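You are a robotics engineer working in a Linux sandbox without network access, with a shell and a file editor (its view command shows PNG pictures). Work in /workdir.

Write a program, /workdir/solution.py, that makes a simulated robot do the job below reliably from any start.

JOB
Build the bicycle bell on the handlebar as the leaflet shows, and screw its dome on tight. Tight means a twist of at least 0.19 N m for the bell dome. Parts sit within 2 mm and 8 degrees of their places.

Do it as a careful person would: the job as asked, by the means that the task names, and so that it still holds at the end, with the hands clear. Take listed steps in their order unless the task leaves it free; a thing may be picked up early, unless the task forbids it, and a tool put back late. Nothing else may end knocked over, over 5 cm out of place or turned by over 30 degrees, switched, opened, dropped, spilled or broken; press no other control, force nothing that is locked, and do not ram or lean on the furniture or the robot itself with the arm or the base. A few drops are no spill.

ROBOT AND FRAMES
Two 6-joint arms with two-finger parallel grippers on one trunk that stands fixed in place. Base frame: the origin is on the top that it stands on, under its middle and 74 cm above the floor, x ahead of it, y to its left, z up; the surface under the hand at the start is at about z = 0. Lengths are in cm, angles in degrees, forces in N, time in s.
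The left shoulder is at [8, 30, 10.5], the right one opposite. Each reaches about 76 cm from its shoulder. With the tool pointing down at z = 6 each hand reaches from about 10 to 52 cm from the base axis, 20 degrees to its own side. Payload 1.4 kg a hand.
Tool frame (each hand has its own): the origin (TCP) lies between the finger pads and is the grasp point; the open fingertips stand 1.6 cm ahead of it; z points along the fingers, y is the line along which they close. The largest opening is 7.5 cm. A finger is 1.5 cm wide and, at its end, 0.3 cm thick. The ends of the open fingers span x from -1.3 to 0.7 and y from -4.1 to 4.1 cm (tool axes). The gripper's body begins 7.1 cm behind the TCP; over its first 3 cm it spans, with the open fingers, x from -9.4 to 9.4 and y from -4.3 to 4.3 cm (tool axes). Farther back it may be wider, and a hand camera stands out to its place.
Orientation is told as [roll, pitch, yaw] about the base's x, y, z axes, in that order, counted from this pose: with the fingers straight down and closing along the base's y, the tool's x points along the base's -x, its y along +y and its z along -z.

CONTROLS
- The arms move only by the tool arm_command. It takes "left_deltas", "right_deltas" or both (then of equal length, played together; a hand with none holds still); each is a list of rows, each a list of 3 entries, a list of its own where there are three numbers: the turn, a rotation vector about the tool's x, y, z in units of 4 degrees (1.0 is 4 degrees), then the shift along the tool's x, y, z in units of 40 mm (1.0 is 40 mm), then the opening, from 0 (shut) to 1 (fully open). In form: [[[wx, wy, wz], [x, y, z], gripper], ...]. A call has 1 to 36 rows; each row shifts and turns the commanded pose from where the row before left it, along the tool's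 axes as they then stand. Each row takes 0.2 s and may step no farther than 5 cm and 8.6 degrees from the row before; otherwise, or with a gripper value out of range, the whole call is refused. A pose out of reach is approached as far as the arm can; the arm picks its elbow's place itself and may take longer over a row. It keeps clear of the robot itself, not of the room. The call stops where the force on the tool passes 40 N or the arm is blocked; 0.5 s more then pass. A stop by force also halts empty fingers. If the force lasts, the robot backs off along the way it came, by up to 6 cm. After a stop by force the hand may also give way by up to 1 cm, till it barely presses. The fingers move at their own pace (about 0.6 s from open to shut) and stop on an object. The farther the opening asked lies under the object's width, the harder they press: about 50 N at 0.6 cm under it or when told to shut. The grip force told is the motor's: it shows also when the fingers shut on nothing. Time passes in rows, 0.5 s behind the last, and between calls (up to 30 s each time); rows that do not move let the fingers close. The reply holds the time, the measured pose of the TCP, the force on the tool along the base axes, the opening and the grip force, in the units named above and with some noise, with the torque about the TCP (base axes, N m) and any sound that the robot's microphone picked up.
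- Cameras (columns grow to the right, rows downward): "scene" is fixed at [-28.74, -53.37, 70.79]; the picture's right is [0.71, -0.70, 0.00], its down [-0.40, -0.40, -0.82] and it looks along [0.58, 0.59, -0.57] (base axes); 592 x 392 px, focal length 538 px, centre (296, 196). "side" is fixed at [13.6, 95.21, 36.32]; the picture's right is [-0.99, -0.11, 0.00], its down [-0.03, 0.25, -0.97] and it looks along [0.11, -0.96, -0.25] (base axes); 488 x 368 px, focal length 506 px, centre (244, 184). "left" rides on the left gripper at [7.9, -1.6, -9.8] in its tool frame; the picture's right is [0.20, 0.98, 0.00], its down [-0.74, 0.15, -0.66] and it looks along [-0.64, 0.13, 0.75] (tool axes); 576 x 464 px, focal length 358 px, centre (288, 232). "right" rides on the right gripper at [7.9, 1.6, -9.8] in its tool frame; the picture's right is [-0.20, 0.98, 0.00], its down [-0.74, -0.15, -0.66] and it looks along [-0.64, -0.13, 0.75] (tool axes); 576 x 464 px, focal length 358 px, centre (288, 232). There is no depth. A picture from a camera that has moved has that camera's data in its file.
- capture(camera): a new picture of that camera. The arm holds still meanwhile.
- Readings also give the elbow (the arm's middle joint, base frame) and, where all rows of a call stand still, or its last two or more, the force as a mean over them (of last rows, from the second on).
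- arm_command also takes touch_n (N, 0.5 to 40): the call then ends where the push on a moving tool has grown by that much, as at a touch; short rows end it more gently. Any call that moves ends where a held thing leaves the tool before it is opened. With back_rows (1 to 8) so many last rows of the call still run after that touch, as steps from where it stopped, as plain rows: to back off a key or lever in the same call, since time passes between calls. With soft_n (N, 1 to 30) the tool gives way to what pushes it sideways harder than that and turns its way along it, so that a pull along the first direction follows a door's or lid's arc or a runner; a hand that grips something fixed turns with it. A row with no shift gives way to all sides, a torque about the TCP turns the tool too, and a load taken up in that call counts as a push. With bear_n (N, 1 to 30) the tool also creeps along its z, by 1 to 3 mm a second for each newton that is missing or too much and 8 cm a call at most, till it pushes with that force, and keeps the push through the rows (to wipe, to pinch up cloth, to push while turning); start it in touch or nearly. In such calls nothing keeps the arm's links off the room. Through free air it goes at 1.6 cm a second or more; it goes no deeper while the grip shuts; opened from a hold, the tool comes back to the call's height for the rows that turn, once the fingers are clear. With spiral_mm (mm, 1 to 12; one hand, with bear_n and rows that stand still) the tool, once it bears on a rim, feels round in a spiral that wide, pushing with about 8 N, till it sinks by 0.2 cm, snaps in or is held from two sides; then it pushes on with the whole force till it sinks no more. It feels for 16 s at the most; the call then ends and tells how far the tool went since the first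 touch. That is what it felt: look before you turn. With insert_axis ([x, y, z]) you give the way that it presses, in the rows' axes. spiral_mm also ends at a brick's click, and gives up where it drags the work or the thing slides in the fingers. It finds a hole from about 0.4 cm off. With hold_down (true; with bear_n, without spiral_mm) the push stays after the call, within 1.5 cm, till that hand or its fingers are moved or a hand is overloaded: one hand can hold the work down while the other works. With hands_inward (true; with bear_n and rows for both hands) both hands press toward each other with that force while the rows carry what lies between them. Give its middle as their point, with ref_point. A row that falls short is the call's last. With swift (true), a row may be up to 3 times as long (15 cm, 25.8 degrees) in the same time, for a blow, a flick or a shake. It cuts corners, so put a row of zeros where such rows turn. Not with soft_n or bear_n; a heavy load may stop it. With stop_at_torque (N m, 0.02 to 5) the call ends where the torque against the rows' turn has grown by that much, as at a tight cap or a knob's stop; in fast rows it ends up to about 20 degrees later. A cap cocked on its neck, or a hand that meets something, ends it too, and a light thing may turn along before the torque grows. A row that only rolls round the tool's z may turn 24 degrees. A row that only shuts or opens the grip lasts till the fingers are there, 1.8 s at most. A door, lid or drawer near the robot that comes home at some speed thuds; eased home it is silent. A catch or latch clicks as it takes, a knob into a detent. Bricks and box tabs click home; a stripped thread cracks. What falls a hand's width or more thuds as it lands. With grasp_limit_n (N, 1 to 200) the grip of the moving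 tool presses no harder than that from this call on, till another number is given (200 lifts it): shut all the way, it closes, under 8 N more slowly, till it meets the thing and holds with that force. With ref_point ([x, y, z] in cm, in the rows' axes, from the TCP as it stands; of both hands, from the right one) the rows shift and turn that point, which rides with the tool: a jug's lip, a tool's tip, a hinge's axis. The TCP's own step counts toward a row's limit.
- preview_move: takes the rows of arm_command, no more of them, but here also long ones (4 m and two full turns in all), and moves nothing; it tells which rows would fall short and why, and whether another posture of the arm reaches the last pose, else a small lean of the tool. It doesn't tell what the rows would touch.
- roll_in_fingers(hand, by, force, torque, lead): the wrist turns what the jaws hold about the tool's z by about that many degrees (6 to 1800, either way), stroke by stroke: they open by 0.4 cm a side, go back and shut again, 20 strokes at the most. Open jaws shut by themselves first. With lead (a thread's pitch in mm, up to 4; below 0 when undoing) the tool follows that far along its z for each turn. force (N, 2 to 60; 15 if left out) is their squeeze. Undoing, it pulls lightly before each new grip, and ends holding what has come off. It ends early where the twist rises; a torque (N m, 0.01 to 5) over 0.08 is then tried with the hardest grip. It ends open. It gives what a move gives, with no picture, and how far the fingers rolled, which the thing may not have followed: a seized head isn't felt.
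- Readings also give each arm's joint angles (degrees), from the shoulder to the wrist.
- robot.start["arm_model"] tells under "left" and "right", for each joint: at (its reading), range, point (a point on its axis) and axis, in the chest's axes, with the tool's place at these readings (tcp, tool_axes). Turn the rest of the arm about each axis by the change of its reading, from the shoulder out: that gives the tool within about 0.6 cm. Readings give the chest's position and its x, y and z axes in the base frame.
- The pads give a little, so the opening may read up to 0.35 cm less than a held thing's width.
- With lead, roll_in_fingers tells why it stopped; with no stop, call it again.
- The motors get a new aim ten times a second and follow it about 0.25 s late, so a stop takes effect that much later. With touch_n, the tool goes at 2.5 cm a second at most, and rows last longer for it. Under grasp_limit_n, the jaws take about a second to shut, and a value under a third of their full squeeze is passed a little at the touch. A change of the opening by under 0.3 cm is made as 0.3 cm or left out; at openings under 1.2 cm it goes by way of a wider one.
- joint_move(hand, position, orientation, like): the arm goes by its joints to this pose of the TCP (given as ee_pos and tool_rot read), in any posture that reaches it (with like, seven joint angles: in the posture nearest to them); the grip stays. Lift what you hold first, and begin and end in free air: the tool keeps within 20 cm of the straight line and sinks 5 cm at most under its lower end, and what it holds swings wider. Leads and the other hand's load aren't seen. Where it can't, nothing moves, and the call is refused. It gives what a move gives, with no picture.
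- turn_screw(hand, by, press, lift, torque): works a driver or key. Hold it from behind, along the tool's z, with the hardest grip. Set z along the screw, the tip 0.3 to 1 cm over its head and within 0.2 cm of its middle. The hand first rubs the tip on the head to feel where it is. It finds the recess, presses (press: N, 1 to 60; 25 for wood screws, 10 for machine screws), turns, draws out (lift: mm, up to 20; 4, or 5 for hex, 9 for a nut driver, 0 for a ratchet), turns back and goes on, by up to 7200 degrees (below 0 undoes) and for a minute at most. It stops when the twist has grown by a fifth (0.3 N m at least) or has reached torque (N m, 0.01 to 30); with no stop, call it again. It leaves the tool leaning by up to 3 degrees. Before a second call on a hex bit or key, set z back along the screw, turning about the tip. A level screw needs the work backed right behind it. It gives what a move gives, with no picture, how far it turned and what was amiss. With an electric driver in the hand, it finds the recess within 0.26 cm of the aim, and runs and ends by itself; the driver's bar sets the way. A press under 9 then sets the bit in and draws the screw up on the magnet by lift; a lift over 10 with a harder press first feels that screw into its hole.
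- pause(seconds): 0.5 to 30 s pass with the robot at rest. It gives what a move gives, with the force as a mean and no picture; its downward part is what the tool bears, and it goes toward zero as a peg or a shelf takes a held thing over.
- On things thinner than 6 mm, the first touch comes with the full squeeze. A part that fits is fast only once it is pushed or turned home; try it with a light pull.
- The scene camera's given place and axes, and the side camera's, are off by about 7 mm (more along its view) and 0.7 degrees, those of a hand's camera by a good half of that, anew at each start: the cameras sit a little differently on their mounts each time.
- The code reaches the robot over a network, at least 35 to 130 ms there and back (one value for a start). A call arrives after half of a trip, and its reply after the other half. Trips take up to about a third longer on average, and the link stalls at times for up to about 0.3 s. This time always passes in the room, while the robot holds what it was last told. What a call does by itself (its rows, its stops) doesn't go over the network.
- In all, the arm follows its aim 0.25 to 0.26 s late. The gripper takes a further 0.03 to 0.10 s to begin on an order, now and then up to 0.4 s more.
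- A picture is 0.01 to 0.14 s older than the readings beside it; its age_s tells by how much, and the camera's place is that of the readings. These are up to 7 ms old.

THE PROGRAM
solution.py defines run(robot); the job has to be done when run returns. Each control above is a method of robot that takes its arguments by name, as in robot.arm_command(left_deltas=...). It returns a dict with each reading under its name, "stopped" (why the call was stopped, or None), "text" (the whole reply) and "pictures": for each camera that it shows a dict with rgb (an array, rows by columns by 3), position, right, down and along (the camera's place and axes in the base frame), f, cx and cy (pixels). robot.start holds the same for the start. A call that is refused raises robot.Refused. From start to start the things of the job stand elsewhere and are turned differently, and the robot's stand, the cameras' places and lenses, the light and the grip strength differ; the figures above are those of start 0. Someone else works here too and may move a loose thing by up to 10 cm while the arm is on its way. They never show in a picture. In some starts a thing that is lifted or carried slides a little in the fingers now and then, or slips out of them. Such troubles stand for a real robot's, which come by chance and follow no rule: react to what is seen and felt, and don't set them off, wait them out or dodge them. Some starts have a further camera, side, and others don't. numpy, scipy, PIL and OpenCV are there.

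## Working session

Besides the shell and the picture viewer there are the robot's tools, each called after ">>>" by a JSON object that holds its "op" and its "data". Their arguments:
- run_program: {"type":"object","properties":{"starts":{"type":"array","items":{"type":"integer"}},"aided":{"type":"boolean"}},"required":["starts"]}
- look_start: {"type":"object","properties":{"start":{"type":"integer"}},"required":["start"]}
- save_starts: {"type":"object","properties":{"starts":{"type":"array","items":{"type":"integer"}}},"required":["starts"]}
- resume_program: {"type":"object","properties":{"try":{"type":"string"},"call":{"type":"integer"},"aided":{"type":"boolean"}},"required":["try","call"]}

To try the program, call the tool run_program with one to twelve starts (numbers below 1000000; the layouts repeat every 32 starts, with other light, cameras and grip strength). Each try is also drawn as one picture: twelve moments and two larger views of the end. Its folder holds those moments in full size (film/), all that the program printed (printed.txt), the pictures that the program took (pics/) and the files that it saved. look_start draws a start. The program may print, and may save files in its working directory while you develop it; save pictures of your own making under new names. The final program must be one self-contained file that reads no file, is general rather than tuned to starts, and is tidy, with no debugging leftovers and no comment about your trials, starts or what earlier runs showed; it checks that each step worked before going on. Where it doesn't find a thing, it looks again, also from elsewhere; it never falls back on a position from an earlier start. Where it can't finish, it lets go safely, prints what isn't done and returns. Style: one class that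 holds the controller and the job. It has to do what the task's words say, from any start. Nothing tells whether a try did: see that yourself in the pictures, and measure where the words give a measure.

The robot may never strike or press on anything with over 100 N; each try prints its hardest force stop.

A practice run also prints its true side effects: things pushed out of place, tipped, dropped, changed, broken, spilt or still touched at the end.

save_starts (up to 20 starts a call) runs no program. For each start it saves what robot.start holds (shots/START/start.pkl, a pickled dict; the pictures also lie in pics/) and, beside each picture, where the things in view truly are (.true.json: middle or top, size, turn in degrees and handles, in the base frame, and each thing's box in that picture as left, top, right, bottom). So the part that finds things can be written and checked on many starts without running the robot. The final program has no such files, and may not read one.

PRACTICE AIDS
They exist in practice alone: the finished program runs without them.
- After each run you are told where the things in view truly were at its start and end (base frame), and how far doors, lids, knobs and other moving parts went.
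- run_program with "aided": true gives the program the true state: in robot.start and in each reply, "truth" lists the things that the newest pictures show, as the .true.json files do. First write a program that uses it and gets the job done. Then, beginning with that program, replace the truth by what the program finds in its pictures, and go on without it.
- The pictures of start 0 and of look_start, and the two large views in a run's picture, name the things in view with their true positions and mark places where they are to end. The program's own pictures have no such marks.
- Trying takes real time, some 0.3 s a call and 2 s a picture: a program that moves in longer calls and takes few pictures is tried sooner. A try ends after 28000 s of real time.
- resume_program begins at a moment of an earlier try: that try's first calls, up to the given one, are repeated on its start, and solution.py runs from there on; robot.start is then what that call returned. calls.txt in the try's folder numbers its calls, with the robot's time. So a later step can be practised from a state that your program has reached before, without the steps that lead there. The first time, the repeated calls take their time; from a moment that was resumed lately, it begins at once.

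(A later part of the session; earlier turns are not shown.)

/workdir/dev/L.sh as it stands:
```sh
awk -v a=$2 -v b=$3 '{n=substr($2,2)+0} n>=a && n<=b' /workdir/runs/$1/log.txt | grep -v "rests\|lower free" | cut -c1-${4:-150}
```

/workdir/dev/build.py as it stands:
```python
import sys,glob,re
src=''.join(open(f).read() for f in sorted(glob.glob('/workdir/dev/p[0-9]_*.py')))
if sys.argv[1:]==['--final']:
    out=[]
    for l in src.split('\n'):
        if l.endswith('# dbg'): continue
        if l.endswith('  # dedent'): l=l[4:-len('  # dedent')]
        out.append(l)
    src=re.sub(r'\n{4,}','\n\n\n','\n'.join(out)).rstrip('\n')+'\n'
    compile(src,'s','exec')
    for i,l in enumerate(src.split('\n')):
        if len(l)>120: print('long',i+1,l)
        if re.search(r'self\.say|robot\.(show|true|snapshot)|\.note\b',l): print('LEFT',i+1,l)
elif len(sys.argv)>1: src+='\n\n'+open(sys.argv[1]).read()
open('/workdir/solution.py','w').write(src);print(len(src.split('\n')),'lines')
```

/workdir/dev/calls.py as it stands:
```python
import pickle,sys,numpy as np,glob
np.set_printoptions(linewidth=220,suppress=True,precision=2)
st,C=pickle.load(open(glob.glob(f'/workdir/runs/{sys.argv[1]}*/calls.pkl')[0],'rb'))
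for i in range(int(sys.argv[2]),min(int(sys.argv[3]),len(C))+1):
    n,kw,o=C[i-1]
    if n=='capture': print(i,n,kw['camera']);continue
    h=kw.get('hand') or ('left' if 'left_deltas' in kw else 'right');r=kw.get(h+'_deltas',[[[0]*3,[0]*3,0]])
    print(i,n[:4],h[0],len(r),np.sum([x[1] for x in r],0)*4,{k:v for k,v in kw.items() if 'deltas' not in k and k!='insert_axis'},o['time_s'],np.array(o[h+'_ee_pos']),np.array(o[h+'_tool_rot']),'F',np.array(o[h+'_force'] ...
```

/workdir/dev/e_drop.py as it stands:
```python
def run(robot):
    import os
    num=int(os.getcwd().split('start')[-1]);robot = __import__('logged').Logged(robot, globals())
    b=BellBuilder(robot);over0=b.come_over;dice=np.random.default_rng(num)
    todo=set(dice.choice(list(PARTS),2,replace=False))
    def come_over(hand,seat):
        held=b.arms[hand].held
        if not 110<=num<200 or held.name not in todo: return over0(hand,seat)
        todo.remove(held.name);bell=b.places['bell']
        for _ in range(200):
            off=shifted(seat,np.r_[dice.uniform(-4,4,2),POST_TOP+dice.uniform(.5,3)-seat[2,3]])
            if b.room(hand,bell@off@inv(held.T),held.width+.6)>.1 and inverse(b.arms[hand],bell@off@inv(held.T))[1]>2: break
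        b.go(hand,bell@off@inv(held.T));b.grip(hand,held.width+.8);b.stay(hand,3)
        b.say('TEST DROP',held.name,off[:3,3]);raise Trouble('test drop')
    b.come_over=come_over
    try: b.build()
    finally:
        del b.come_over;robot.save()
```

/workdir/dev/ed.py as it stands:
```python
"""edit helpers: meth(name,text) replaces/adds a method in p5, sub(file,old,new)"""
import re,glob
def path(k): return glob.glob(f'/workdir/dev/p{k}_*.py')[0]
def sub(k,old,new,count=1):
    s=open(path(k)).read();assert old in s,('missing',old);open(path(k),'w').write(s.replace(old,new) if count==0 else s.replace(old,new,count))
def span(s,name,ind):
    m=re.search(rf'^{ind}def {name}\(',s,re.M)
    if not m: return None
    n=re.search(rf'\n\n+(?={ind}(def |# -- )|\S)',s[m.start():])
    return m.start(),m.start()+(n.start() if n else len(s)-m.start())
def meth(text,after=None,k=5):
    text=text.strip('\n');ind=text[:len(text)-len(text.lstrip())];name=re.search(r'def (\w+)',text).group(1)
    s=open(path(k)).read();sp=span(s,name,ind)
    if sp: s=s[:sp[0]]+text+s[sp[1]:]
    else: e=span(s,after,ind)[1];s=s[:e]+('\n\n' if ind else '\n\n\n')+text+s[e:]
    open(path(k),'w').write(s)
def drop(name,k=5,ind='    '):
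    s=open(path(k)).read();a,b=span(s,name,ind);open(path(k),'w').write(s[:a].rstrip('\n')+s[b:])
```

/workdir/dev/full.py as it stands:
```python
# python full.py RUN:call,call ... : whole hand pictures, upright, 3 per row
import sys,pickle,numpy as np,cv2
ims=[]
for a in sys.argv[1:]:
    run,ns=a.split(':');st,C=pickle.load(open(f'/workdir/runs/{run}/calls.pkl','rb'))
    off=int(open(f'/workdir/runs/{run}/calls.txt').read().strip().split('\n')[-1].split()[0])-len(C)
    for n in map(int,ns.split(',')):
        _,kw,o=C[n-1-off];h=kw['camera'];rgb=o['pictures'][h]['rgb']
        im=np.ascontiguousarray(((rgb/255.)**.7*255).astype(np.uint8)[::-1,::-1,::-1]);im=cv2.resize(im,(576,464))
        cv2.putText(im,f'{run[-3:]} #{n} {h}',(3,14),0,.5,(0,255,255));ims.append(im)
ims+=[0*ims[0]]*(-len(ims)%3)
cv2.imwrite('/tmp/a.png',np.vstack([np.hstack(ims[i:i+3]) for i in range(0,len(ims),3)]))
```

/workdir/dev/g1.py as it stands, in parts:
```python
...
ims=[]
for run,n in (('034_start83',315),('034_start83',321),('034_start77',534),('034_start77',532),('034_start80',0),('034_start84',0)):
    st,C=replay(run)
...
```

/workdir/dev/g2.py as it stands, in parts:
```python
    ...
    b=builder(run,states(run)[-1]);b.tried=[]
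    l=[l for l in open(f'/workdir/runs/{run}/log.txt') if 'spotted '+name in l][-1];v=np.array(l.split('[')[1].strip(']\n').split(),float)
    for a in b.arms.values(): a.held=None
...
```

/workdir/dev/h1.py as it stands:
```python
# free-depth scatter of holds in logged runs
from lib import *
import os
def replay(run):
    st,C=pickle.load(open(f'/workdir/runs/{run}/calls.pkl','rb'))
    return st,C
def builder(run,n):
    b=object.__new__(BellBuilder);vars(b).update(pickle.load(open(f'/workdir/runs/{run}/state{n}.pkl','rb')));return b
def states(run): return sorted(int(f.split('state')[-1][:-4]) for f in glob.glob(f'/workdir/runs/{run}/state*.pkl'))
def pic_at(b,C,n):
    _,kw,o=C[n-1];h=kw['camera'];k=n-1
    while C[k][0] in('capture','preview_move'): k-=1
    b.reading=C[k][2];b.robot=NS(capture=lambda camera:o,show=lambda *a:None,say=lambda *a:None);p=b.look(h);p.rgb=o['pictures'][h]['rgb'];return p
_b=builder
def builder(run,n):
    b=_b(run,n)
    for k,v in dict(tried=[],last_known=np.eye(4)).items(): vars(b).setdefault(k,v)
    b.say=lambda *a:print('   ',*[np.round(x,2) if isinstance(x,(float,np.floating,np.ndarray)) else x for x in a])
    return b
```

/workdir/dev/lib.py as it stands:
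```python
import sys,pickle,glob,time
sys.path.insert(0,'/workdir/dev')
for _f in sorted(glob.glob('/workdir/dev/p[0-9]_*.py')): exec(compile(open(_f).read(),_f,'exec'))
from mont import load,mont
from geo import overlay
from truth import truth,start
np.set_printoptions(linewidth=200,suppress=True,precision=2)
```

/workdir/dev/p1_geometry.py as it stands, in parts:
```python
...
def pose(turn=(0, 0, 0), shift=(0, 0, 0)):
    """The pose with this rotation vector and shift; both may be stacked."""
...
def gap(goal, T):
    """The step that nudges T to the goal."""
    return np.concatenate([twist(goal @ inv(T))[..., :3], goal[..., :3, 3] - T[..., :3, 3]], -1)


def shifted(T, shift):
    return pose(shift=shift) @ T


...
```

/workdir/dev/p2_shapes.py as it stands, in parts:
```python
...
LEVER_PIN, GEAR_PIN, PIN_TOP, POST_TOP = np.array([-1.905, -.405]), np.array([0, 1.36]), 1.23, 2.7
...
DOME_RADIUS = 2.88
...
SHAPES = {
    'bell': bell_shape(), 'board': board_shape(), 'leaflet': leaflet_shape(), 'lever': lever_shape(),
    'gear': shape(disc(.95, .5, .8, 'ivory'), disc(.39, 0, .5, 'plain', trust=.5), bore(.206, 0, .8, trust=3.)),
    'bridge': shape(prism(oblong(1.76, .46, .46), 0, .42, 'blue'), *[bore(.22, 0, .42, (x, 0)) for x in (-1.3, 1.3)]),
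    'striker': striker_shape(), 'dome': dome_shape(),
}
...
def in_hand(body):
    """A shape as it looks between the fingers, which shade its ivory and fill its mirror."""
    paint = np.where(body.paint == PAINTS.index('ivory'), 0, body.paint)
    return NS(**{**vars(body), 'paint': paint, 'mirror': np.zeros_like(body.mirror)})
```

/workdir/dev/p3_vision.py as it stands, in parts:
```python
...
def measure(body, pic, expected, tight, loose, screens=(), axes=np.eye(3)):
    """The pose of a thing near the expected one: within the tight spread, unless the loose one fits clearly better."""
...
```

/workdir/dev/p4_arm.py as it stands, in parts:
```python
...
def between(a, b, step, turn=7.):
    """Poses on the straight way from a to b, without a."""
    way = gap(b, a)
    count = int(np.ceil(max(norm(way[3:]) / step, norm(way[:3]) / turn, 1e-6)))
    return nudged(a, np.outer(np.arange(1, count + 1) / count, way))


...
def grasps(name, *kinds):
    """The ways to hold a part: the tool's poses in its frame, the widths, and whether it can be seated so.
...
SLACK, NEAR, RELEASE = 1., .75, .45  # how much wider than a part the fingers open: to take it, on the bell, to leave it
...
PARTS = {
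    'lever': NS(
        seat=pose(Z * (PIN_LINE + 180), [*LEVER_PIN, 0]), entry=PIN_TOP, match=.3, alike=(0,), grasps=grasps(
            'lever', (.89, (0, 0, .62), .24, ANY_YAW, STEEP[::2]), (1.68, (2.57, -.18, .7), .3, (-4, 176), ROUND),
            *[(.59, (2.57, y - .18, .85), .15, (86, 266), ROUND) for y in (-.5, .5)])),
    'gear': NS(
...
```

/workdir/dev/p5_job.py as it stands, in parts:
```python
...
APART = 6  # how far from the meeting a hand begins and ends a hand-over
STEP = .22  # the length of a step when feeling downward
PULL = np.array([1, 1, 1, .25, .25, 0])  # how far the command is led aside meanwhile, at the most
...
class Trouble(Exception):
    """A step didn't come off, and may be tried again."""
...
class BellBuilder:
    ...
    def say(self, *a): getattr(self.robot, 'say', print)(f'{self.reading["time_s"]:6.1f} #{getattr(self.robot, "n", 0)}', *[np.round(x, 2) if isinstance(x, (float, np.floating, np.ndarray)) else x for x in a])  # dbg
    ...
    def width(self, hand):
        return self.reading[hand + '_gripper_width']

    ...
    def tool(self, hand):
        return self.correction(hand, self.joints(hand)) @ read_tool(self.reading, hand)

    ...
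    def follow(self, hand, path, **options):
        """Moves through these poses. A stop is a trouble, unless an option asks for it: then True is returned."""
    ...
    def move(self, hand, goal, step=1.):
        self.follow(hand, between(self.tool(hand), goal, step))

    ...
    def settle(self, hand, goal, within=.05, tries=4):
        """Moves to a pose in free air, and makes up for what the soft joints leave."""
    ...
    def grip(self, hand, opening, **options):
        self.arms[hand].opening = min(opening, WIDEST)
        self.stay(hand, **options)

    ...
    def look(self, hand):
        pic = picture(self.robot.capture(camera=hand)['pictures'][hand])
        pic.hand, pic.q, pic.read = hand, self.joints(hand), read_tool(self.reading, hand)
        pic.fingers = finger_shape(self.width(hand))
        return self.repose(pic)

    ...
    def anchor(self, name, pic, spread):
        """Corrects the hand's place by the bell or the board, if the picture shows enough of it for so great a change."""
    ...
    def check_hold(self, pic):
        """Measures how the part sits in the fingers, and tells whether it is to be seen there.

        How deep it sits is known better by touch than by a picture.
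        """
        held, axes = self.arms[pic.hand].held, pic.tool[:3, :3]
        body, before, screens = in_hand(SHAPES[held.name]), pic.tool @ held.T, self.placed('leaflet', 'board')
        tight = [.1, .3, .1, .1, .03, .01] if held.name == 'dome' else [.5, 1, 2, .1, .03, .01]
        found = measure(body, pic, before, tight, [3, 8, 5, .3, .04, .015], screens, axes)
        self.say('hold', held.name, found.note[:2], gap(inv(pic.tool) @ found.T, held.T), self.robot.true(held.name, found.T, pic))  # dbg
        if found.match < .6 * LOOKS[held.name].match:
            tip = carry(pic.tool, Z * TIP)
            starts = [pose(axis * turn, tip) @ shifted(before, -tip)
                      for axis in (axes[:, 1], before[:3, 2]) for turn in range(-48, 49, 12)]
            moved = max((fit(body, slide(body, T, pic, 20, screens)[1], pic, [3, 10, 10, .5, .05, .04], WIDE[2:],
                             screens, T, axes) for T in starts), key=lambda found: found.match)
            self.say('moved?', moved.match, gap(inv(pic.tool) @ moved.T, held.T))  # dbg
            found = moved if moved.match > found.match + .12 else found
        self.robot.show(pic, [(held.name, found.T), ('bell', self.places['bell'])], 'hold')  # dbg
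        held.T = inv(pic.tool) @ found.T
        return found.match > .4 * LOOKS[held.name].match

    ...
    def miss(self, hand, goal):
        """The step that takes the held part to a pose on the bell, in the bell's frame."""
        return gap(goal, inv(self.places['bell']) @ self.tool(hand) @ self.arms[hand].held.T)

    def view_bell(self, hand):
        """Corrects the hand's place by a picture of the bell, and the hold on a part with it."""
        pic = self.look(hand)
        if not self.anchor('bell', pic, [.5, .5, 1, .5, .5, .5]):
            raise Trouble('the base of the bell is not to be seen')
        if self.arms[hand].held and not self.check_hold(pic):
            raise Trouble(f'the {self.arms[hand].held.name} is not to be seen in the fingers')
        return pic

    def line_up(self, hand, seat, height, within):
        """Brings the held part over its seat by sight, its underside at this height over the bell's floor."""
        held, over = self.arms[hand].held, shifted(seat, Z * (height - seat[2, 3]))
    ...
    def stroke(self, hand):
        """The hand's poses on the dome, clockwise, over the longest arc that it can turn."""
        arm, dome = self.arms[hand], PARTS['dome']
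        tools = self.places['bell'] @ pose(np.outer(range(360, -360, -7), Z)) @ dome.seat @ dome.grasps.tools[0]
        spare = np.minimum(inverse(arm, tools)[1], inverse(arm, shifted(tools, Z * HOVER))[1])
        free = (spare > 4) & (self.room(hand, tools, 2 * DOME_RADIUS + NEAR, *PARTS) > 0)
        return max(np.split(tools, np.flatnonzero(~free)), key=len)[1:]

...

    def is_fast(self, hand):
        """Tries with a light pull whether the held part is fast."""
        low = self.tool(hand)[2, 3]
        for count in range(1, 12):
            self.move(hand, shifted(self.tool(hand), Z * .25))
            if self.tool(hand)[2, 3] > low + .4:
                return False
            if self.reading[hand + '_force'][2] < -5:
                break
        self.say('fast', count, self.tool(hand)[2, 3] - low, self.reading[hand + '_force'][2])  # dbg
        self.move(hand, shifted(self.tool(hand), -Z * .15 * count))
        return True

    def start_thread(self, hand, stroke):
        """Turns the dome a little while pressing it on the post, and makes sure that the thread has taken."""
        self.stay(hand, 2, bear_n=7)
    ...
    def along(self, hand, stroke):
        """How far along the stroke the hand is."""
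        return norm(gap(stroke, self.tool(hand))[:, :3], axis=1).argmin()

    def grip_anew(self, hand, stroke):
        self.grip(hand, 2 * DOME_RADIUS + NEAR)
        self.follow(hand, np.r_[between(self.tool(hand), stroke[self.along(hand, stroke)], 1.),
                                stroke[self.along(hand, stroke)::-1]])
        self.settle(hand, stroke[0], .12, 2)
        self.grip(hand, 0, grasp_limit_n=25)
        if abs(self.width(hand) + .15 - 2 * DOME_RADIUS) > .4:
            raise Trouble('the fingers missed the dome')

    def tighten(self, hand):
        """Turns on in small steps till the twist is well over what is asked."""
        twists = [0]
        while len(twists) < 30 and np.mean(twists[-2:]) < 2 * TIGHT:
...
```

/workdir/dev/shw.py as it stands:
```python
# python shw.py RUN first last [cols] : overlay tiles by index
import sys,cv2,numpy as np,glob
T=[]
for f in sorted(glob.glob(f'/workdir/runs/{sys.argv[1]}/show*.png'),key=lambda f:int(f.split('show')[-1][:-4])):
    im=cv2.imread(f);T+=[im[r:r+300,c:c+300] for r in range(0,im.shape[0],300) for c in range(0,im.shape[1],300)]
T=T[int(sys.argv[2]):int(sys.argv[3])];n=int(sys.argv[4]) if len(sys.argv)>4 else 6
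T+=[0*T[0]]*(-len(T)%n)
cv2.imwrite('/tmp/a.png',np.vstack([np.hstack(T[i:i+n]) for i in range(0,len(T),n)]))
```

```bash
cd /workdir/dev; sh L.sh 035_start205 378 470 150 | grep -v "anchor\|line up" | head -24; python calls.py 035_start205 347 361 | cut -c1-170; python full.py 035_start205:377,380; ls ../runs/035_start205/film | head -20; grep -n "^366" -A3 ../runs/035_start205/calls.txt | cut -c1-200
```

```text
 521.3 #387 grip 5.64 22.0
 521.3 #387 off [-0.   -0.08  0.    0.    0.   -0.08]
 526.2 #389 start [-0.42  0.17  0.25] [0.5, 1.0, 7.1] [-0.02, 0.03, 0.06]
 535.0 #400 fast 11 0.13 -3.9
 552.0 #406 stroke 336 [-1.9, 0.1, -0.6] [-0.15, -0.02, 0.07]
 570.2 #411 stroke 574 [1.7, -0.5, 1.9] [0.02, -0.03, 0.06]
 584.2 #416 stroke 644 [1.1, -0.3, 0.4] [0.11, 0.08, -0.11]
 617.7 #440 twists [0.   0.22 0.18 0.18 0.17 0.19 0.23 0.13 0.12 0.19 0.22 0.23 0.29 0.27 0.37 0.31 0.28 0.28 0.28 0.45 0.47]
 620.5 #442 == check lever
 620.5 #443 inspect lever 0.72 0.37 [ 0.32 -0.27 36.63 -0.01 -0.   -0.03]
 620.5 #443 grasp seated lever left 2.73 0.59
 639.8 #455 grip 0.49 23.9
 639.8 #455 off [-0.   -0.09 -0.   -0.1   0.   -0.16]
 646.2 #459 inspect lever 0.6 0.54 [-0.49 -2.68 -1.05 -0.02  0.   -0.01]
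347 arm_ l 1 [-0.02 -0.01 -0.25] {} 424.0 [31.4   8.97 10.12] [ -1.2  -1.7 -21.8] F [-0.6  2.7 -5.1] T [-0.38  0.11  0.  ] 5.55 54.6 
348 arm_ l 2 [0.01 0.06 1.5 ] {} 425.0 [31.49  8.91 10.04] [ -1.4  -2.3 -21.8] F [ 2.7 -1.6  7. ] T [0.07 0.15 0.02] 5.55 54.8 
349 arm_ l 1 [0 0 0] {} 426.9 [31.48  8.95 10.09] [ -1.6  -2.2 -21.6] F [ 0.6  0.5 -0.5] T [ 0.   -0.01  0.  ] 6.56 0.0 
350 arm_ l 16 [0.21 0.34 0.16] {} 430.7 [31.39  9.39  9.05] [-2.5 -1.4 74.4] F [ 2.7 -1.3  0.7] T [ 0.04  0.01 -0.03] 6.56 0.1 
351 arm_ l 2 [ 0.15 -0.06 -0.87] {} 431.7 [31.27  9.29  9.69] [-2.3 -0.2 75.6] F [-0.3  0.2 -0.9] T [ 0.02 -0.01 -0.01] 6.56 0.1 
352 arm_ l 1 [0 0 0] {'grasp_limit_n': 25} 433.1 [31.37  9.19  9.72] [-2.7  0.  75.6] F [ 1.2  0.1 -0.1] T [ 0.04 -0.01 -0.01] 5.68 21.7 
353 arm_ l 35 [-0.34 -0.42 -0.09] {'stop_at_torque': 0.18} 442.4 [31.16  8.84  9.71] [   1.6    0.4 -161.6] F [ 1.1 -1.3  0.1] T [-0.02  0.04  0.06] 5.67 21.0 
354 arm_ l 1 [0 0 0] {} 443.4 [31.14  8.84  9.69] [   1.5    0.4 -161.6] F [ 0.5 -0.3 -0.2] T [-0.02 -0.04  0.01] 6.46 0.2 
355 arm_ l 36 [ 0.47  0.34 -0.23] {} 451.2 [31.53  9.39 10.19] [-2.6  0.  74.7] F [ 0.2 -0.2 -1. ] T [ 0.   -0.05  0.01] 6.46 0.1 
356 arm_ l 1 [0.2  0.13 0.27] {} 452.0 [31.37  9.31  9.99] [-2.5  0.4 75.6] F [-0.5 -0.5  0.5] T [ 0.   -0.01  0.02] 6.46 0.0 
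357 arm_ l 1 [0 0 0] {'grasp_limit_n': 25} 453.4 [31.36  9.26  9.96] [-2.5  0.3 75.8] F [ 0.5  0.5 -0.7] T [-0.04 -0.02  0.05] 5.59 21.1 
358 arm_ l 35 [-0.27 -0.43  0.15] {'stop_at_torque': 0.18} 463.4 [31.    8.74  9.89] [   1.9    0.6 -161.2] F [-0.4  1.2  0.5] T [-0.42 -0.21  0.05] 5.59 21.3 
359 arm_ l 1 [0 0 0] {} 464.4 [31.03  8.73  9.9 ] [   1.6    0.9 -162. ] F [-0.2 -0.1 -0.4] T [0.   0.03 0.04] 6.48 0.0 
360 arm_ l 36 [ 0.61  0.26 -0.02] {} 472.1 [31.53  9.33  9.84] [-2.4  0.1 74.8] F [ 1.2 -0.4 -0.5] T [ 0.02  0.05 -0.03] 6.48 0.1 
361 arm_ l 1 [ 0.14  0.13 -0.08] {} 472.9 [31.44  9.4   9.9 ] [-2.4  0.  75.9] F [ 1.3 -1.  -0.6] T [ 0.   -0.01 -0.03] 6.48 0.1 
00_0s.png
01_24s.png
02_52s.png
03_98s.png
04_125s.png
05_158s.png
06_197s.png
07_243s.png
08_307s.png
09_427s.png
10_527s.png
11_655s.png
366:366 492.1 s arm_command
367-367 493.0 s arm_command
368-368 494.8 s arm_command
369-369 495.6 s arm_commandTraceback (most recent call last):
  File "/workdir/dev/full.py", line 8, in <module>
    _,kw,o=C[n-1-off];h=kw['camera'];rgb=o['pictures'][h]['rgb']
                        ~~^^^^^^^^^^
KeyError: 'camera'
```

View /tmp/a.png

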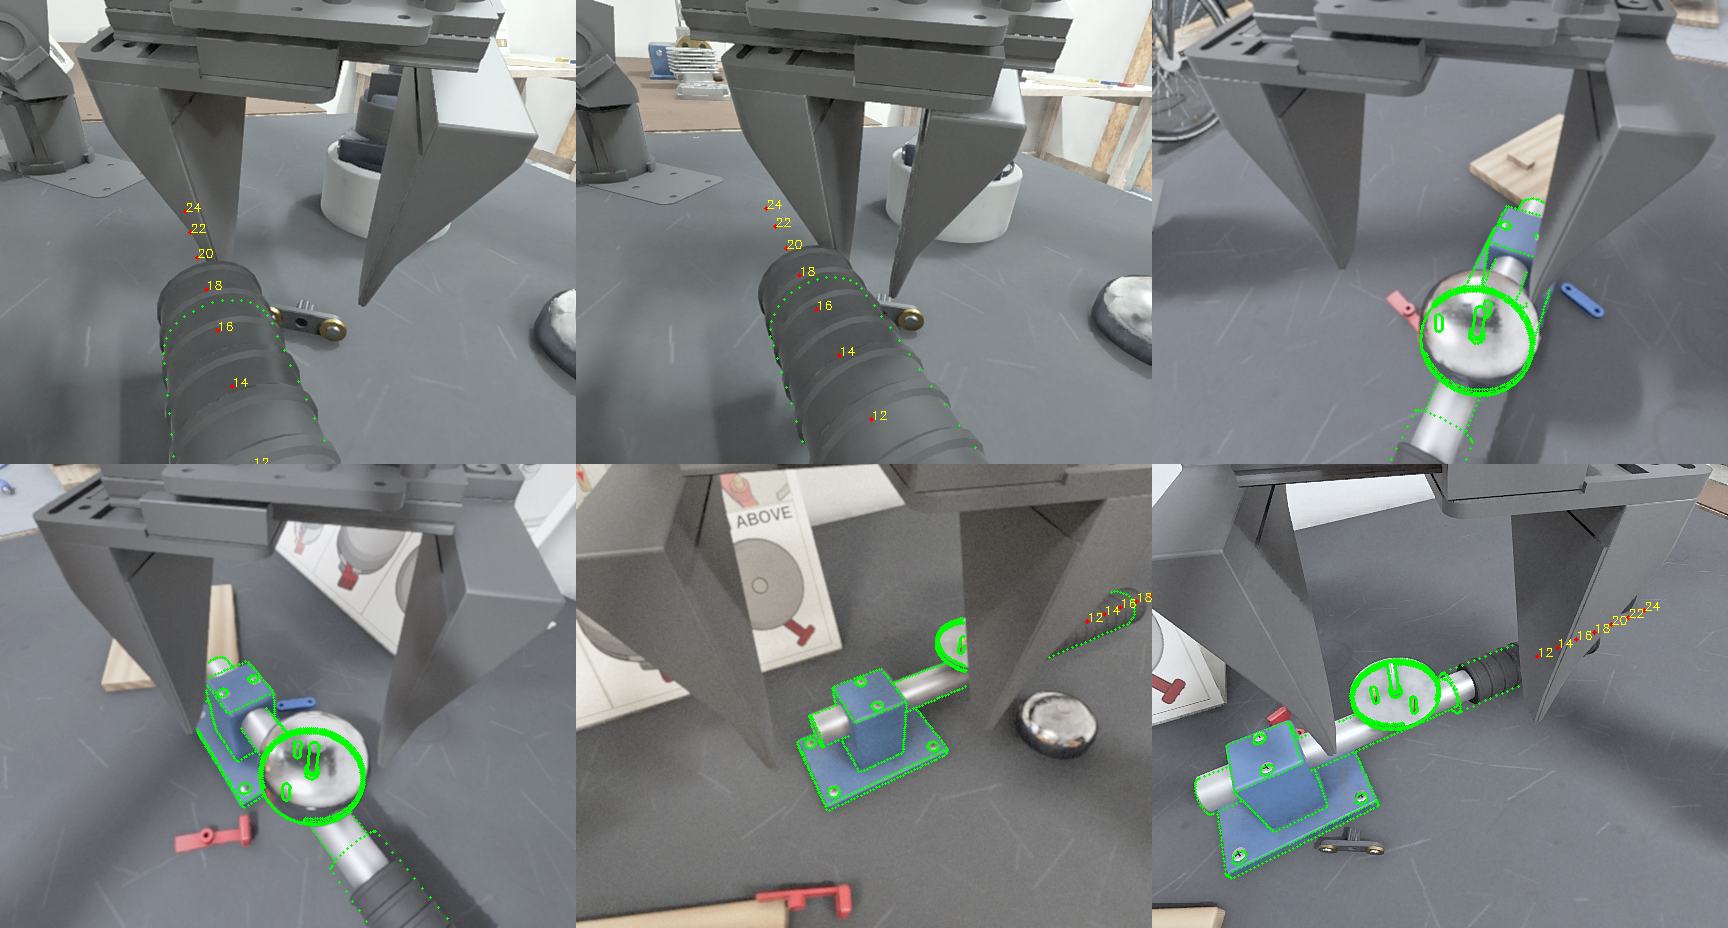

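```bash
cd /workdir/dev; python full.py 035_start205:377,443 035_start211:375 && python -c "
import cv2;im=cv2.imread('/tmp/a.png');cv2.imwrite('/tmp/a.png',im[100:420])"; sh L.sh 035_start205 300 334 150 | grep -v "anchor" | head -24; sh L.sh 035_start211 325 356 150 | cut -c1-200
```

```text
 379.9 #303 lower bears [-0.18  0.03  0.3  -0.03  0.02 -0.09] 0.28 4.4
 380.7 #304 touch [ 0.    0.   -0.39] -0.09 drift [0.   0.   0.   0.   0.   0.11]
 382.1 #306 close dome [0.54 0.56] 1.0 [-0.47 -0.17  0.66 -0.09 -0.07  0.01]
 382.1 #306 true TRUE dz -0.00 free -0.03 tilt 0
 388.1 #313 grip 5.59 56.9
 388.1 #313 off [-0.   -0.02  0.    0.02  0.    0.04]
 396.2 #317 hold dome [0.67 0.67] [-0.    0.07 -0.   -0.03 -0.   -0.01] TRUE dz 0.01 free 0.04 tilt 1
 396.2 #317 line up 3.3 [ 0.22  0.34 -0.09  0.12 -0.01 -0.06]
 399.7 #321 hold dome [0.62 0.6 ] [-0.01  0.11 -0.    0.01 -0.   -0.01] TRUE dz -0.22 free 0.02 tilt 2
 399.7 #321 line up 1.7 [-0.08 -0.89 -0.36 -0.18  0.09 -0.13]
 403.6 #326 hold dome [0.59 0.58] [ 0.    0.12  0.    0.01  0.   -0.01] TRUE dz -0.29 free -0.01 tilt 1
 403.6 #326 line up 1.7 [ 0.94  0.48 -0.26 -0.07 -0.09 -0.13]
 406.0 #329 hold dome [0.61 0.6 ] [-0.01  0.07  0.    0.01 -0.   -0.01] TRUE dz -0.38 free -0.01 tilt 2
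 406.0 #329 line up 1.7 [ 0.31  0.58 -0.49 -0.   -0.   -0.06]
 410.6 #334 lower bears [ 0.2   0.09 -0.07 -0.08  0.06 -0.37] 0.52 4.3
 447.4 #332 lower bears [ 0.48  0.44  0.09  0.08 -0.    0.03] 0.05 4.1
 448.1 #334 anchor bell 0.49 0.73 [-0.04 -0.09  0.1  -0.08  0.07 -0.02]
 448.1 #334 hold striker [0.64 0.64] [ 0.   -1.04 -0.01 -0.01  0.   -0.  ] TRUE dz -0.02 free 0.21 tilt 2
 448.1 #334 home? [ 0.15  1.6   0.07 -0.08  0.    0.02]
 451.6 #336 == check striker
 451.6 #337 anchor bell 0.54 0.81 [ 0.13  0.18 -0.04  0.   -0.    0.04]
 451.6 #337 inspect striker 0.69 0.94 [-0.72 -3.57  0.65 -0.01 -0.    0.1 ]
 451.6 #337 == check bridge
 451.6 #338 anchor bell 0.54 0.8 [-0.    0.01  0.01 -0.    0.   -0.  ]
 451.6 #338 inspect bridge 0.79 0.6 [-0.91  0.46  1.59  0.    0.    0.03]
 451.6 #338 == check lever
 451.6 #339 anchor bell 0.54 0.8 [ 0.01 -0.01  0.01  0.    0.   -0.  ]
 451.6 #339 inspect lever 0.76 0.66 [-1.22 -4.26  0.48 -0.02  0.01  0.17]
 451.6 #339 == advance dome
 451.6 #339 plan dome left stop 1 total 0.31 efforts 0.09 0.22 pick [ -0.     0.   -60.86   8.53  11.94   2.  ] put [ 0.    0.   75.93 30.58  9.54 10.
 461.8 #341 hover dome [ 0.42  0.42  1.4   1.54  0.63 -0.03  0.04  0.06] 1.0 [ 1.67  1.45  3.1  -0.14 -0.15 -0.04]
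 467.9 #345 lower bears [-0.04 -0.04 -0.06 -0.06 -0.02 -0.21] 0.13 5.1
 468.6 #346 touch [ 0.    0.   -0.41] -0.21 drift [0.   0.   0.   0.   0.   0.05]
 470.0 #348 close dome [0.72 0.74] 1.0 [ 0.28  0.16  1.75 -0.1   0.13  0.01]
 470.0 #348 true TRUE dz -0.02 free 0.05 tilt 0
 476.0 #355 grip 5.67 44.9
 476.0 #355 off [ 0.   -0.6   0.   -0.07 -0.   -0.09]
```

View /tmp/a.png

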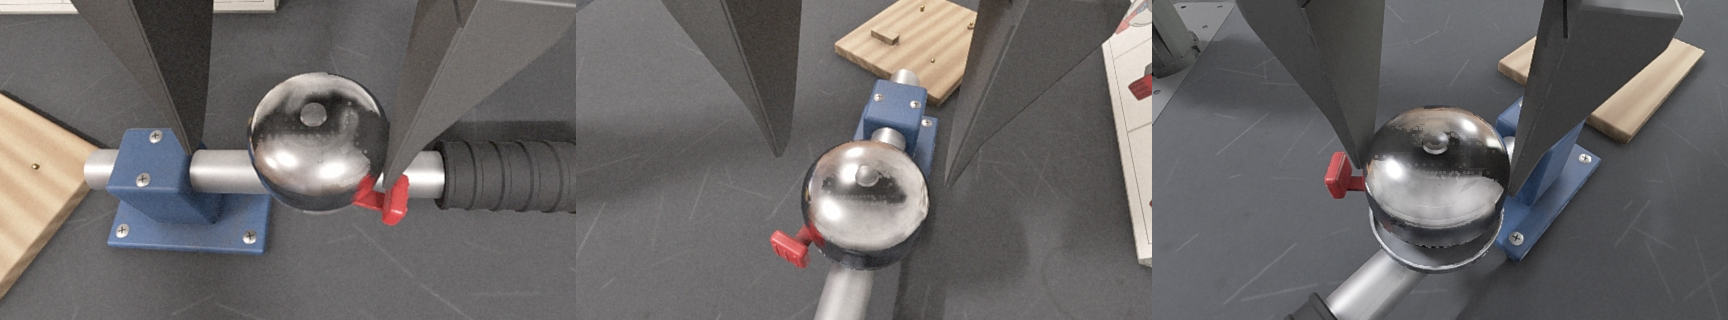

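```bash
cd /workdir/dev; cat > g4.py <<'E'
from h1 import *
import re
for run in ('035_start211','034_start77','035_start205','035_start226','035_start227','035_start228','035_start229','034_start80','034_start84'):
    st,C=replay(run);S=states(run)
    L=[l for l in open(f'/workdir/runs/{run}/log.txt') if ' hold dome' in l]
    ns=[int(l.split('#')[1].split()[0]) for l in L]
    for l,n in list(zip(L,ns))[:(7 if run[-3:] in('211','t77') else 3)]:
        s=[s for s in S if s>=n and any(a.held for a in builder(run,s).arms.values())]
        b=builder(run,s[0] if s else S[-1]);pic=pic_at(b,C,n);h=pic.hand
        T0=pic.tool@inv(PARTS['dome'].grasps.tools[0]);out=[]
        for d in (-.3,0,.3,.6,.9):
            T=T0@pose(shift=-Z*d)
            f=measure(in_hand(SHAPES['dome']),pic,T,[.1,.3,.1,.1,.03,.01],[3,8,5,.3,.04,.015],[],pic.tool[:3,:3]);out.append(f.match)
        print(run[-3:],n,np.array(out),l[l.index('TRUE'):].strip() if 'TRUE' in l else '')
E
./py g4.py; python shw.py 035_start226 175 300
```

```text
211 359 [0.3  0.41 0.7  0.52 0.49] TRUE dz -0.65 free -0.45 tilt 1
211 361 [0.29 0.35 0.69 0.49 0.5 ] TRUE dz -0.52 free -0.04 tilt 1
211 363 [0.34 0.42 0.68 0.5  0.51] TRUE dz -0.63 free -0.12 tilt 2
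211 369 [0.3  0.39 0.63 0.46 0.46] TRUE dz -0.69 free -0.07 tilt 2
211 371 [0.28 0.4  0.61 0.45 0.38] TRUE dz -0.73 free -0.03 tilt 2
211 375 [0.34 0.39 0.6  0.44 0.39] TRUE dz -0.95 free -0.01 tilt 2
211 382 [0.25 0.45 0.61 0.38 0.4 ] TRUE dz -0.60 free -0.40 tilt 0
t77 314 [0.34 0.45 0.48 0.4  0.32] TRUE dz -0.05 free -0.06 tilt 1
t77 347 [0.17 0.3  0.3  0.55 0.38] TRUE dz -0.57 free 0.09 tilt 1
t77 351 [0.33 0.38 0.31 0.5  0.44] TRUE dz -0.88 free -0.02 tilt 4
t77 357 [0.31 0.3  0.42 0.44 0.43] TRUE dz -0.58 free -0.30 tilt 3
t77 387 [0.35 0.51 0.37 0.43 0.26] TRUE dz -0.17 free -0.08 tilt 1
t77 393 [0.31 0.5  0.39 0.35 0.3 ] TRUE dz -0.06 free -0.05 tilt 2
t77 398 [0.31 0.49 0.37 0.33 0.3 ] TRUE dz -0.25 free -0.05 tilt 2
205 286 [0.41 0.42 0.47 0.37 0.4 ] TRUE dz -0.07 free -0.11 tilt 0
205 317 [0.46 0.69 0.52 0.39 0.36] TRUE dz 0.01 free 0.04 tilt 1
205 321 [0.31 0.63 0.5  0.34 0.38] TRUE dz -0.22 free 0.02 tilt 2
226 440 [0.57 0.63 0.39 0.35 0.31] TRUE dz -0.09 free -0.04 tilt 1
226 445 [0.58 0.45 0.37 0.38 0.35] TRUE dz -0.21 free -0.02 tilt 2
226 448 [0.53 0.52 0.36 0.42 0.43] TRUE dz -0.16 free -0.04 tilt 1
227 384 [0.51 0.55 0.52 0.34 0.23] TRUE dz -0.04 free -0.01 tilt 4
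227 386 [0.57 0.58 0.52 0.37 0.26] TRUE dz -0.06 free 0.03 tilt 4
227 392 [0.34 0.47 0.38 0.31 0.4 ] TRUE dz -0.11 free 0.00 tilt 3
228 322 [0.41 0.6  0.44 0.35 0.28] TRUE dz -0.02 free -0.11 tilt 0
228 325 [0.3  0.5  0.39 0.3  0.31] TRUE dz -0.09 free -0.09 tilt 1
229 380 [0.81 0.57 0.44 0.31 0.36] TRUE dz -0.03 free 0.12 tilt 4
229 385 [0.73 0.56 0.51 0.48 0.45] TRUE dz -0.08 free 0.07 tilt 5
229 387 [0.73 0.56 0.51 0.38 0.45] TRUE dz -0.16 free 0.02 tilt 5
t80 344 [0.34 0.37 0.31 0.39 0.36] TRUE dz -0.20 free -0.13 tilt 0
t80 377 [0.28 0.55 0.47 0.35 0.26] TRUE dz -0.07 free -0.03 tilt 0
t80 380 [0.26 0.55 0.56 0.36 0.27] TRUE dz -0.07 free -0.05 tilt 1
t84 366 [0.44 0.74 0.51 0.45 0.27] TRUE dz -0.04 free 0.08 tilt 2
t84 369 [0.46 0.68 0.5  0.42 0.39] TRUE dz -0.09 free 0.07 tilt 3
t84 372 [0.49 0.68 0.5  0.44 0.48] TRUE dz -0.12 free 0.06 tilt 3Traceback (most recent call last):
  File "/workdir/dev/shw.py", line 7, in <module>
    T+=[0*T[0]]*(-len(T)%n)
          ~^^^
IndexError: list index out of range
```

View /tmp/a.png

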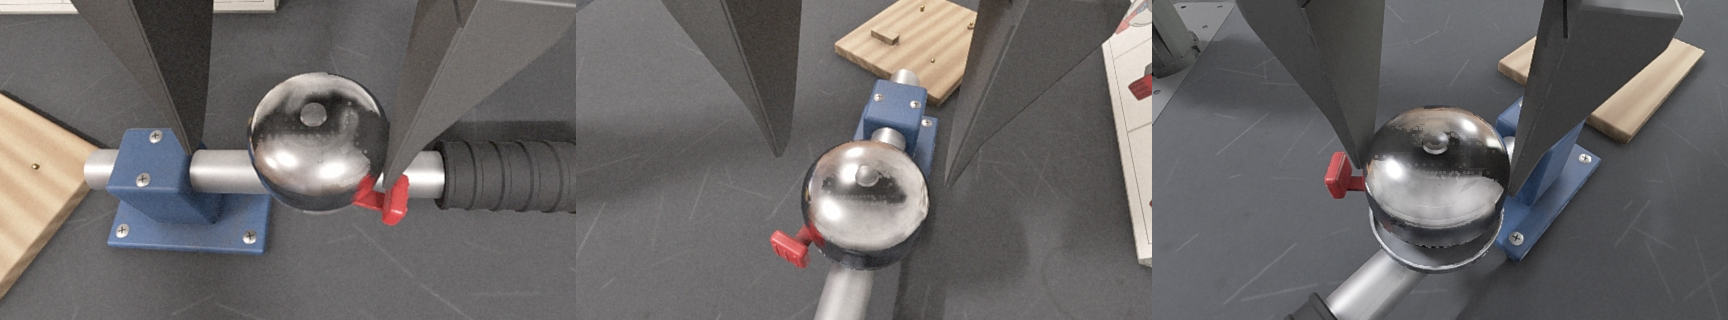

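```bash
cd /workdir/dev; cat shw.py; sh L.sh 035_start226 140 192 150 | cut -c1-170 | tail -22; sh L.sh 035_start226 281 345 150 | grep "plan\|home\|bears\|touch"
```

```text
# python shw.py RUN first last [cols] : overlay tiles by index
import sys,cv2,numpy as np,glob
T=[]
for f in sorted(glob.glob(f'/workdir/runs/{sys.argv[1]}/show*.png'),key=lambda f:int(f.split('show')[-1][:-4])):
    im=cv2.imread(f);T+=[im[r:r+300,c:c+300] for r in range(0,im.shape[0],300) for c in range(0,im.shape[1],300)]
T=T[int(sys.argv[2]):int(sys.argv[3])];n=int(sys.argv[4]) if len(sys.argv)>4 else 6
T+=[0*T[0]]*(-len(T)%n)
cv2.imwrite('/tmp/a.png',np.vstack([np.hstack(T[i:i+n]) for i in range(0,len(T),n)]))
 252.9 #166 anchor bell 0.45 0.47 [ 0.6   0.25  0.33  0.17 -0.07 -0.13]
 252.9 #166 hold bridge [0.75 0.87] [-1.59  5.76 -0.8   0.01 -0.01  0.  ] TRUE dz 0.01 free 0.00 tilt 2
 252.9 #166 line up 3.3 [-4.76 -2.47 -0.44  0.13 -0.06 -0.28]
 254.8 #169 anchor bell 0.37 0.42 [ 0.38  0.88  0.9  -0.1  -0.02 -0.05]
 254.8 #169 hold bridge [0.84 0.84] [ 0.01 -0.93 -0.08 -0.01  0.   -0.  ] TRUE dz -0.05 free 0.07 tilt 6
 254.8 #169 line up 3.3 [ 1.2   1.67  0.78 -0.14 -0.03 -0.04]
 256.8 #172 anchor bell 0.38 0.44 [ 0.11  0.45 -0.68 -0.01 -0.07  0.04]
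 256.8 #172 hold bridge [0.82 0.83] [ 0.03  0.11 -0.36  0.01 -0.01  0.  ] TRUE dz -0.00 free -0.01 tilt 4
 256.8 #172 line up 3.3 [ 0.42  0.26 -0.98  0.03 -0.01  0.13]
 259.8 #176 anchor bell 0.47 0.48 [ 0.42 -0.2   0.22  0.07  0.09  0.09]
 259.8 #176 hold bridge [0.82 0.83] [-0.07  0.13  0.46  0.01  0.01 -0.  ] TRUE dz 0.02 free 0.10 tilt 3
 259.8 #176 line up 1.68 [ 0.18 -0.27  0.8   0.08  0.05  0.18]
 263.3 #181 anchor bell 0.44 0.47 [-0.14  0.04  0.08 -0.05 -0.03 -0.01]
 263.3 #181 hold bridge [0.89 0.89] [-0.05  0.2  -0.   -0.    0.   -0.  ] TRUE dz 0.05 free 0.04 tilt 3
 263.3 #181 line up 1.68 [-0.39 -0.09  0.03 -0.07 -0.01 -0.03]
 264.5 #183 anchor bell 0.43 0.47 [-0.07  0.05  0.04 -0.05  0.04 -0.03]
 264.5 #183 hold bridge [0.9 0.9] [-0.04  0.14 -0.04  0.    0.   -0.  ] TRUE dz 0.02 free 0.03 tilt 3
 264.5 #183 line up 1.68 [-0.53 -0.19 -0.06 -0.05 -0.   -0.07]
 269.5 #189 lower bears [-0.15  0.02 -0.06  0.11 -0.03 -0.34] 0.71 3.6
 270.3 #191 anchor bell 0.44 0.51 [ 0.33 -0.22  0.35  0.03 -0.01 -0.02]
 270.3 #191 hold bridge [0.81 0.81] [-0.02 -0.15  0.08  0.01  0.   -0.  ] TRUE dz 0.02 free 0.07 tilt 4
 270.3 #191 home? [ 0.34 -0.15  0.48  0.12  0.02 -0.4 ]
 346.5 #286 lower bears [-0.14  0.06 -0.45  0.02 -0.11 -0.62] 0.34 5.1
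 356.1 #293 plan bridge right stop 1 total 1.05 efforts 0.46 0.59 pick [ 0.   -0.   90.18 16.04 -6.82  1.69] put [ -0.     0.   -47.93  29.19  -5.94  
 372.0 #302 lower bears [-0.17  0.05 -0.05 -0.11 -0.03 -0.02] 0.3 5.9
 372.8 #303 touch [ 0.   0.  -0.1] -0.02 drift [ 0.    0.    0.    0.    0.   -0.11]
 405.8 #338 lower bears [-0.14  0.1   0.01 -0.04  0.03  0.1 ] 0.64 5.3
 406.6 #340 home? [-0.16  0.38 -0.25  0.06 -0.04  0.07]
 410.0 #344 plan striker right stop 1 total 0.54 efforts 0.12 0.41 pick [-0.    0.   -0.75 35.58 -9.46  2.48] put [ 0.    0.   -0.75 30.16 -6.38 10.19
```

View /workdir/runs/035_start226/show1.png

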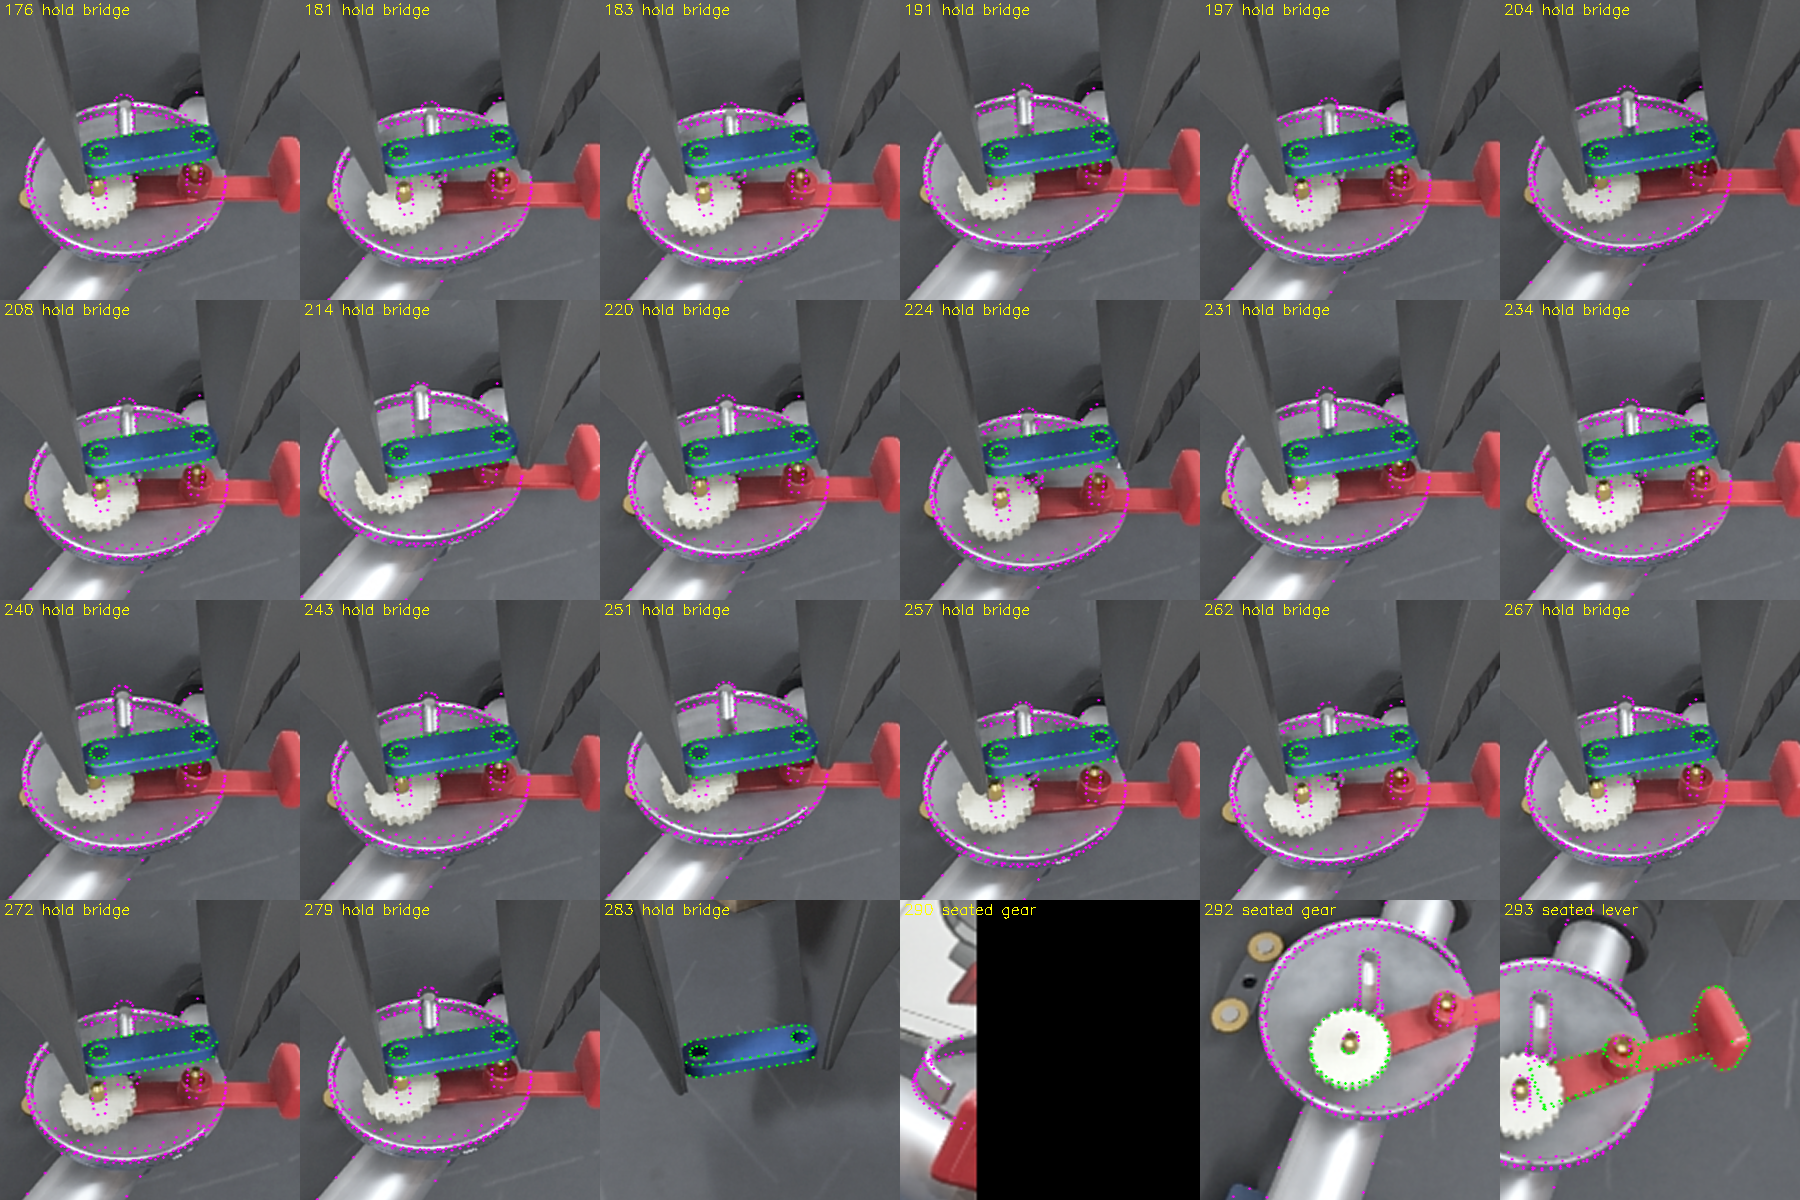

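```bash
cd /workdir/dev; cat > ed37.py <<'E'
from ed import *
meth('''
    def is_fast(self, hand):
        """Tries with a light pull whether the held part is fast."""
        low, pulled = self.tool(hand)[2, 3], 0
        for _ in range(14):
            self.move(hand, shifted(self.tool(hand), Z * .25))
            if self.tool(hand)[2, 3] > low + .4:
                return False
            pulled += .25 * (self.reading[hand + '_force'][2] < 0)
            if self.reading[hand + '_force'][2] < -5:
                break
        self.say('fast', pulled, self.tool(hand)[2, 3] - low, self.reading[hand + '_force'][2])  # dbg
        self.move(hand, shifted(self.tool(hand), -Z * pulled))
        return True
''')
meth('''
    def grip_anew(self, hand, stroke):
        """Opens the fingers, turns back high over the lever's thumb pad, and grips the dome again."""
        self.grip(hand, 2 * DOME_RADIUS + NEAR)
        back = shifted(stroke[self.along(hand, stroke)::-1], Z * 1.2)
        self.follow(hand, np.r_[between(self.tool(hand), back[0], .5), back])
        self.settle(hand, stroke[0], .1, 3)
        self.say('regrip', gap(stroke[0], self.tool(hand)))  # dbg
        self.grip(hand, 0, grasp_limit_n=25)
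        if abs(self.width(hand) + .15 - 2 * DOME_RADIUS) > .4:
            raise Trouble('the fingers missed the dome')
''')
sub(5,"""        tight = [.1, .3, .1, .1, .03, .01] if held.name == 'dome' else [.5, 1, 2, .1, .03, .01]
        found = measure(body, pic, before, tight, [3, 8, 5, .3, .04, .015], screens, axes)
""","""        is_dome, loose = held.name == 'dome', [3, 8, 5, .3, .04, .015]
        tight = [.1, .3, .1, .1, .03, .01] if is_dome else [.5, 1, 2, .1, .03, .01]
        found = measure(body, pic, before, tight, loose, screens, axes)
        if is_dome:  # it is held deep enough to slide down without falling
            slid = max((measure(body, pic, shifted(before, -Z * drop), tight, loose, screens, axes)
                        for drop in (.2, .4, .6, .8)), key=lambda found: found.match)
            found = slid if slid.match > found.match + .12 else found
""")
meth('''
    def view_bell(self, hand):
        """Corrects the hand's place by a picture of the bell, and the hold on a part with it."""
        pic, held = self.look(hand), self.arms[hand].held
        hides_depth = held and held.name == 'dome' and -self.miss(hand, np.eye(4))[5] < POST_TOP - .3
        if not self.anchor('bell', pic, [.1, .1, .5, .3, .3, .005] if hides_depth else ADRIFT):
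            raise Trouble('the base of the bell is not to be seen')
        if held and not self.check_hold(pic):
            raise Trouble(f'the {held.name} is not to be seen in the fingers')
        return pic
''')
sub(5,"self.anchor('bell', pic, [.5, .5, 1, .5, .5, .5])","self.anchor('bell', pic, ADRIFT)")
sub(5,"STEP = .22 ","ADRIFT = [.5, .5, 1, .5, .5, .5]  # how far a calibrated hand may still be turned and shifted\nSTEP = .22 ")
E
python ed37.py; python build.py e_drop.py
```

```text
1858 lines
```

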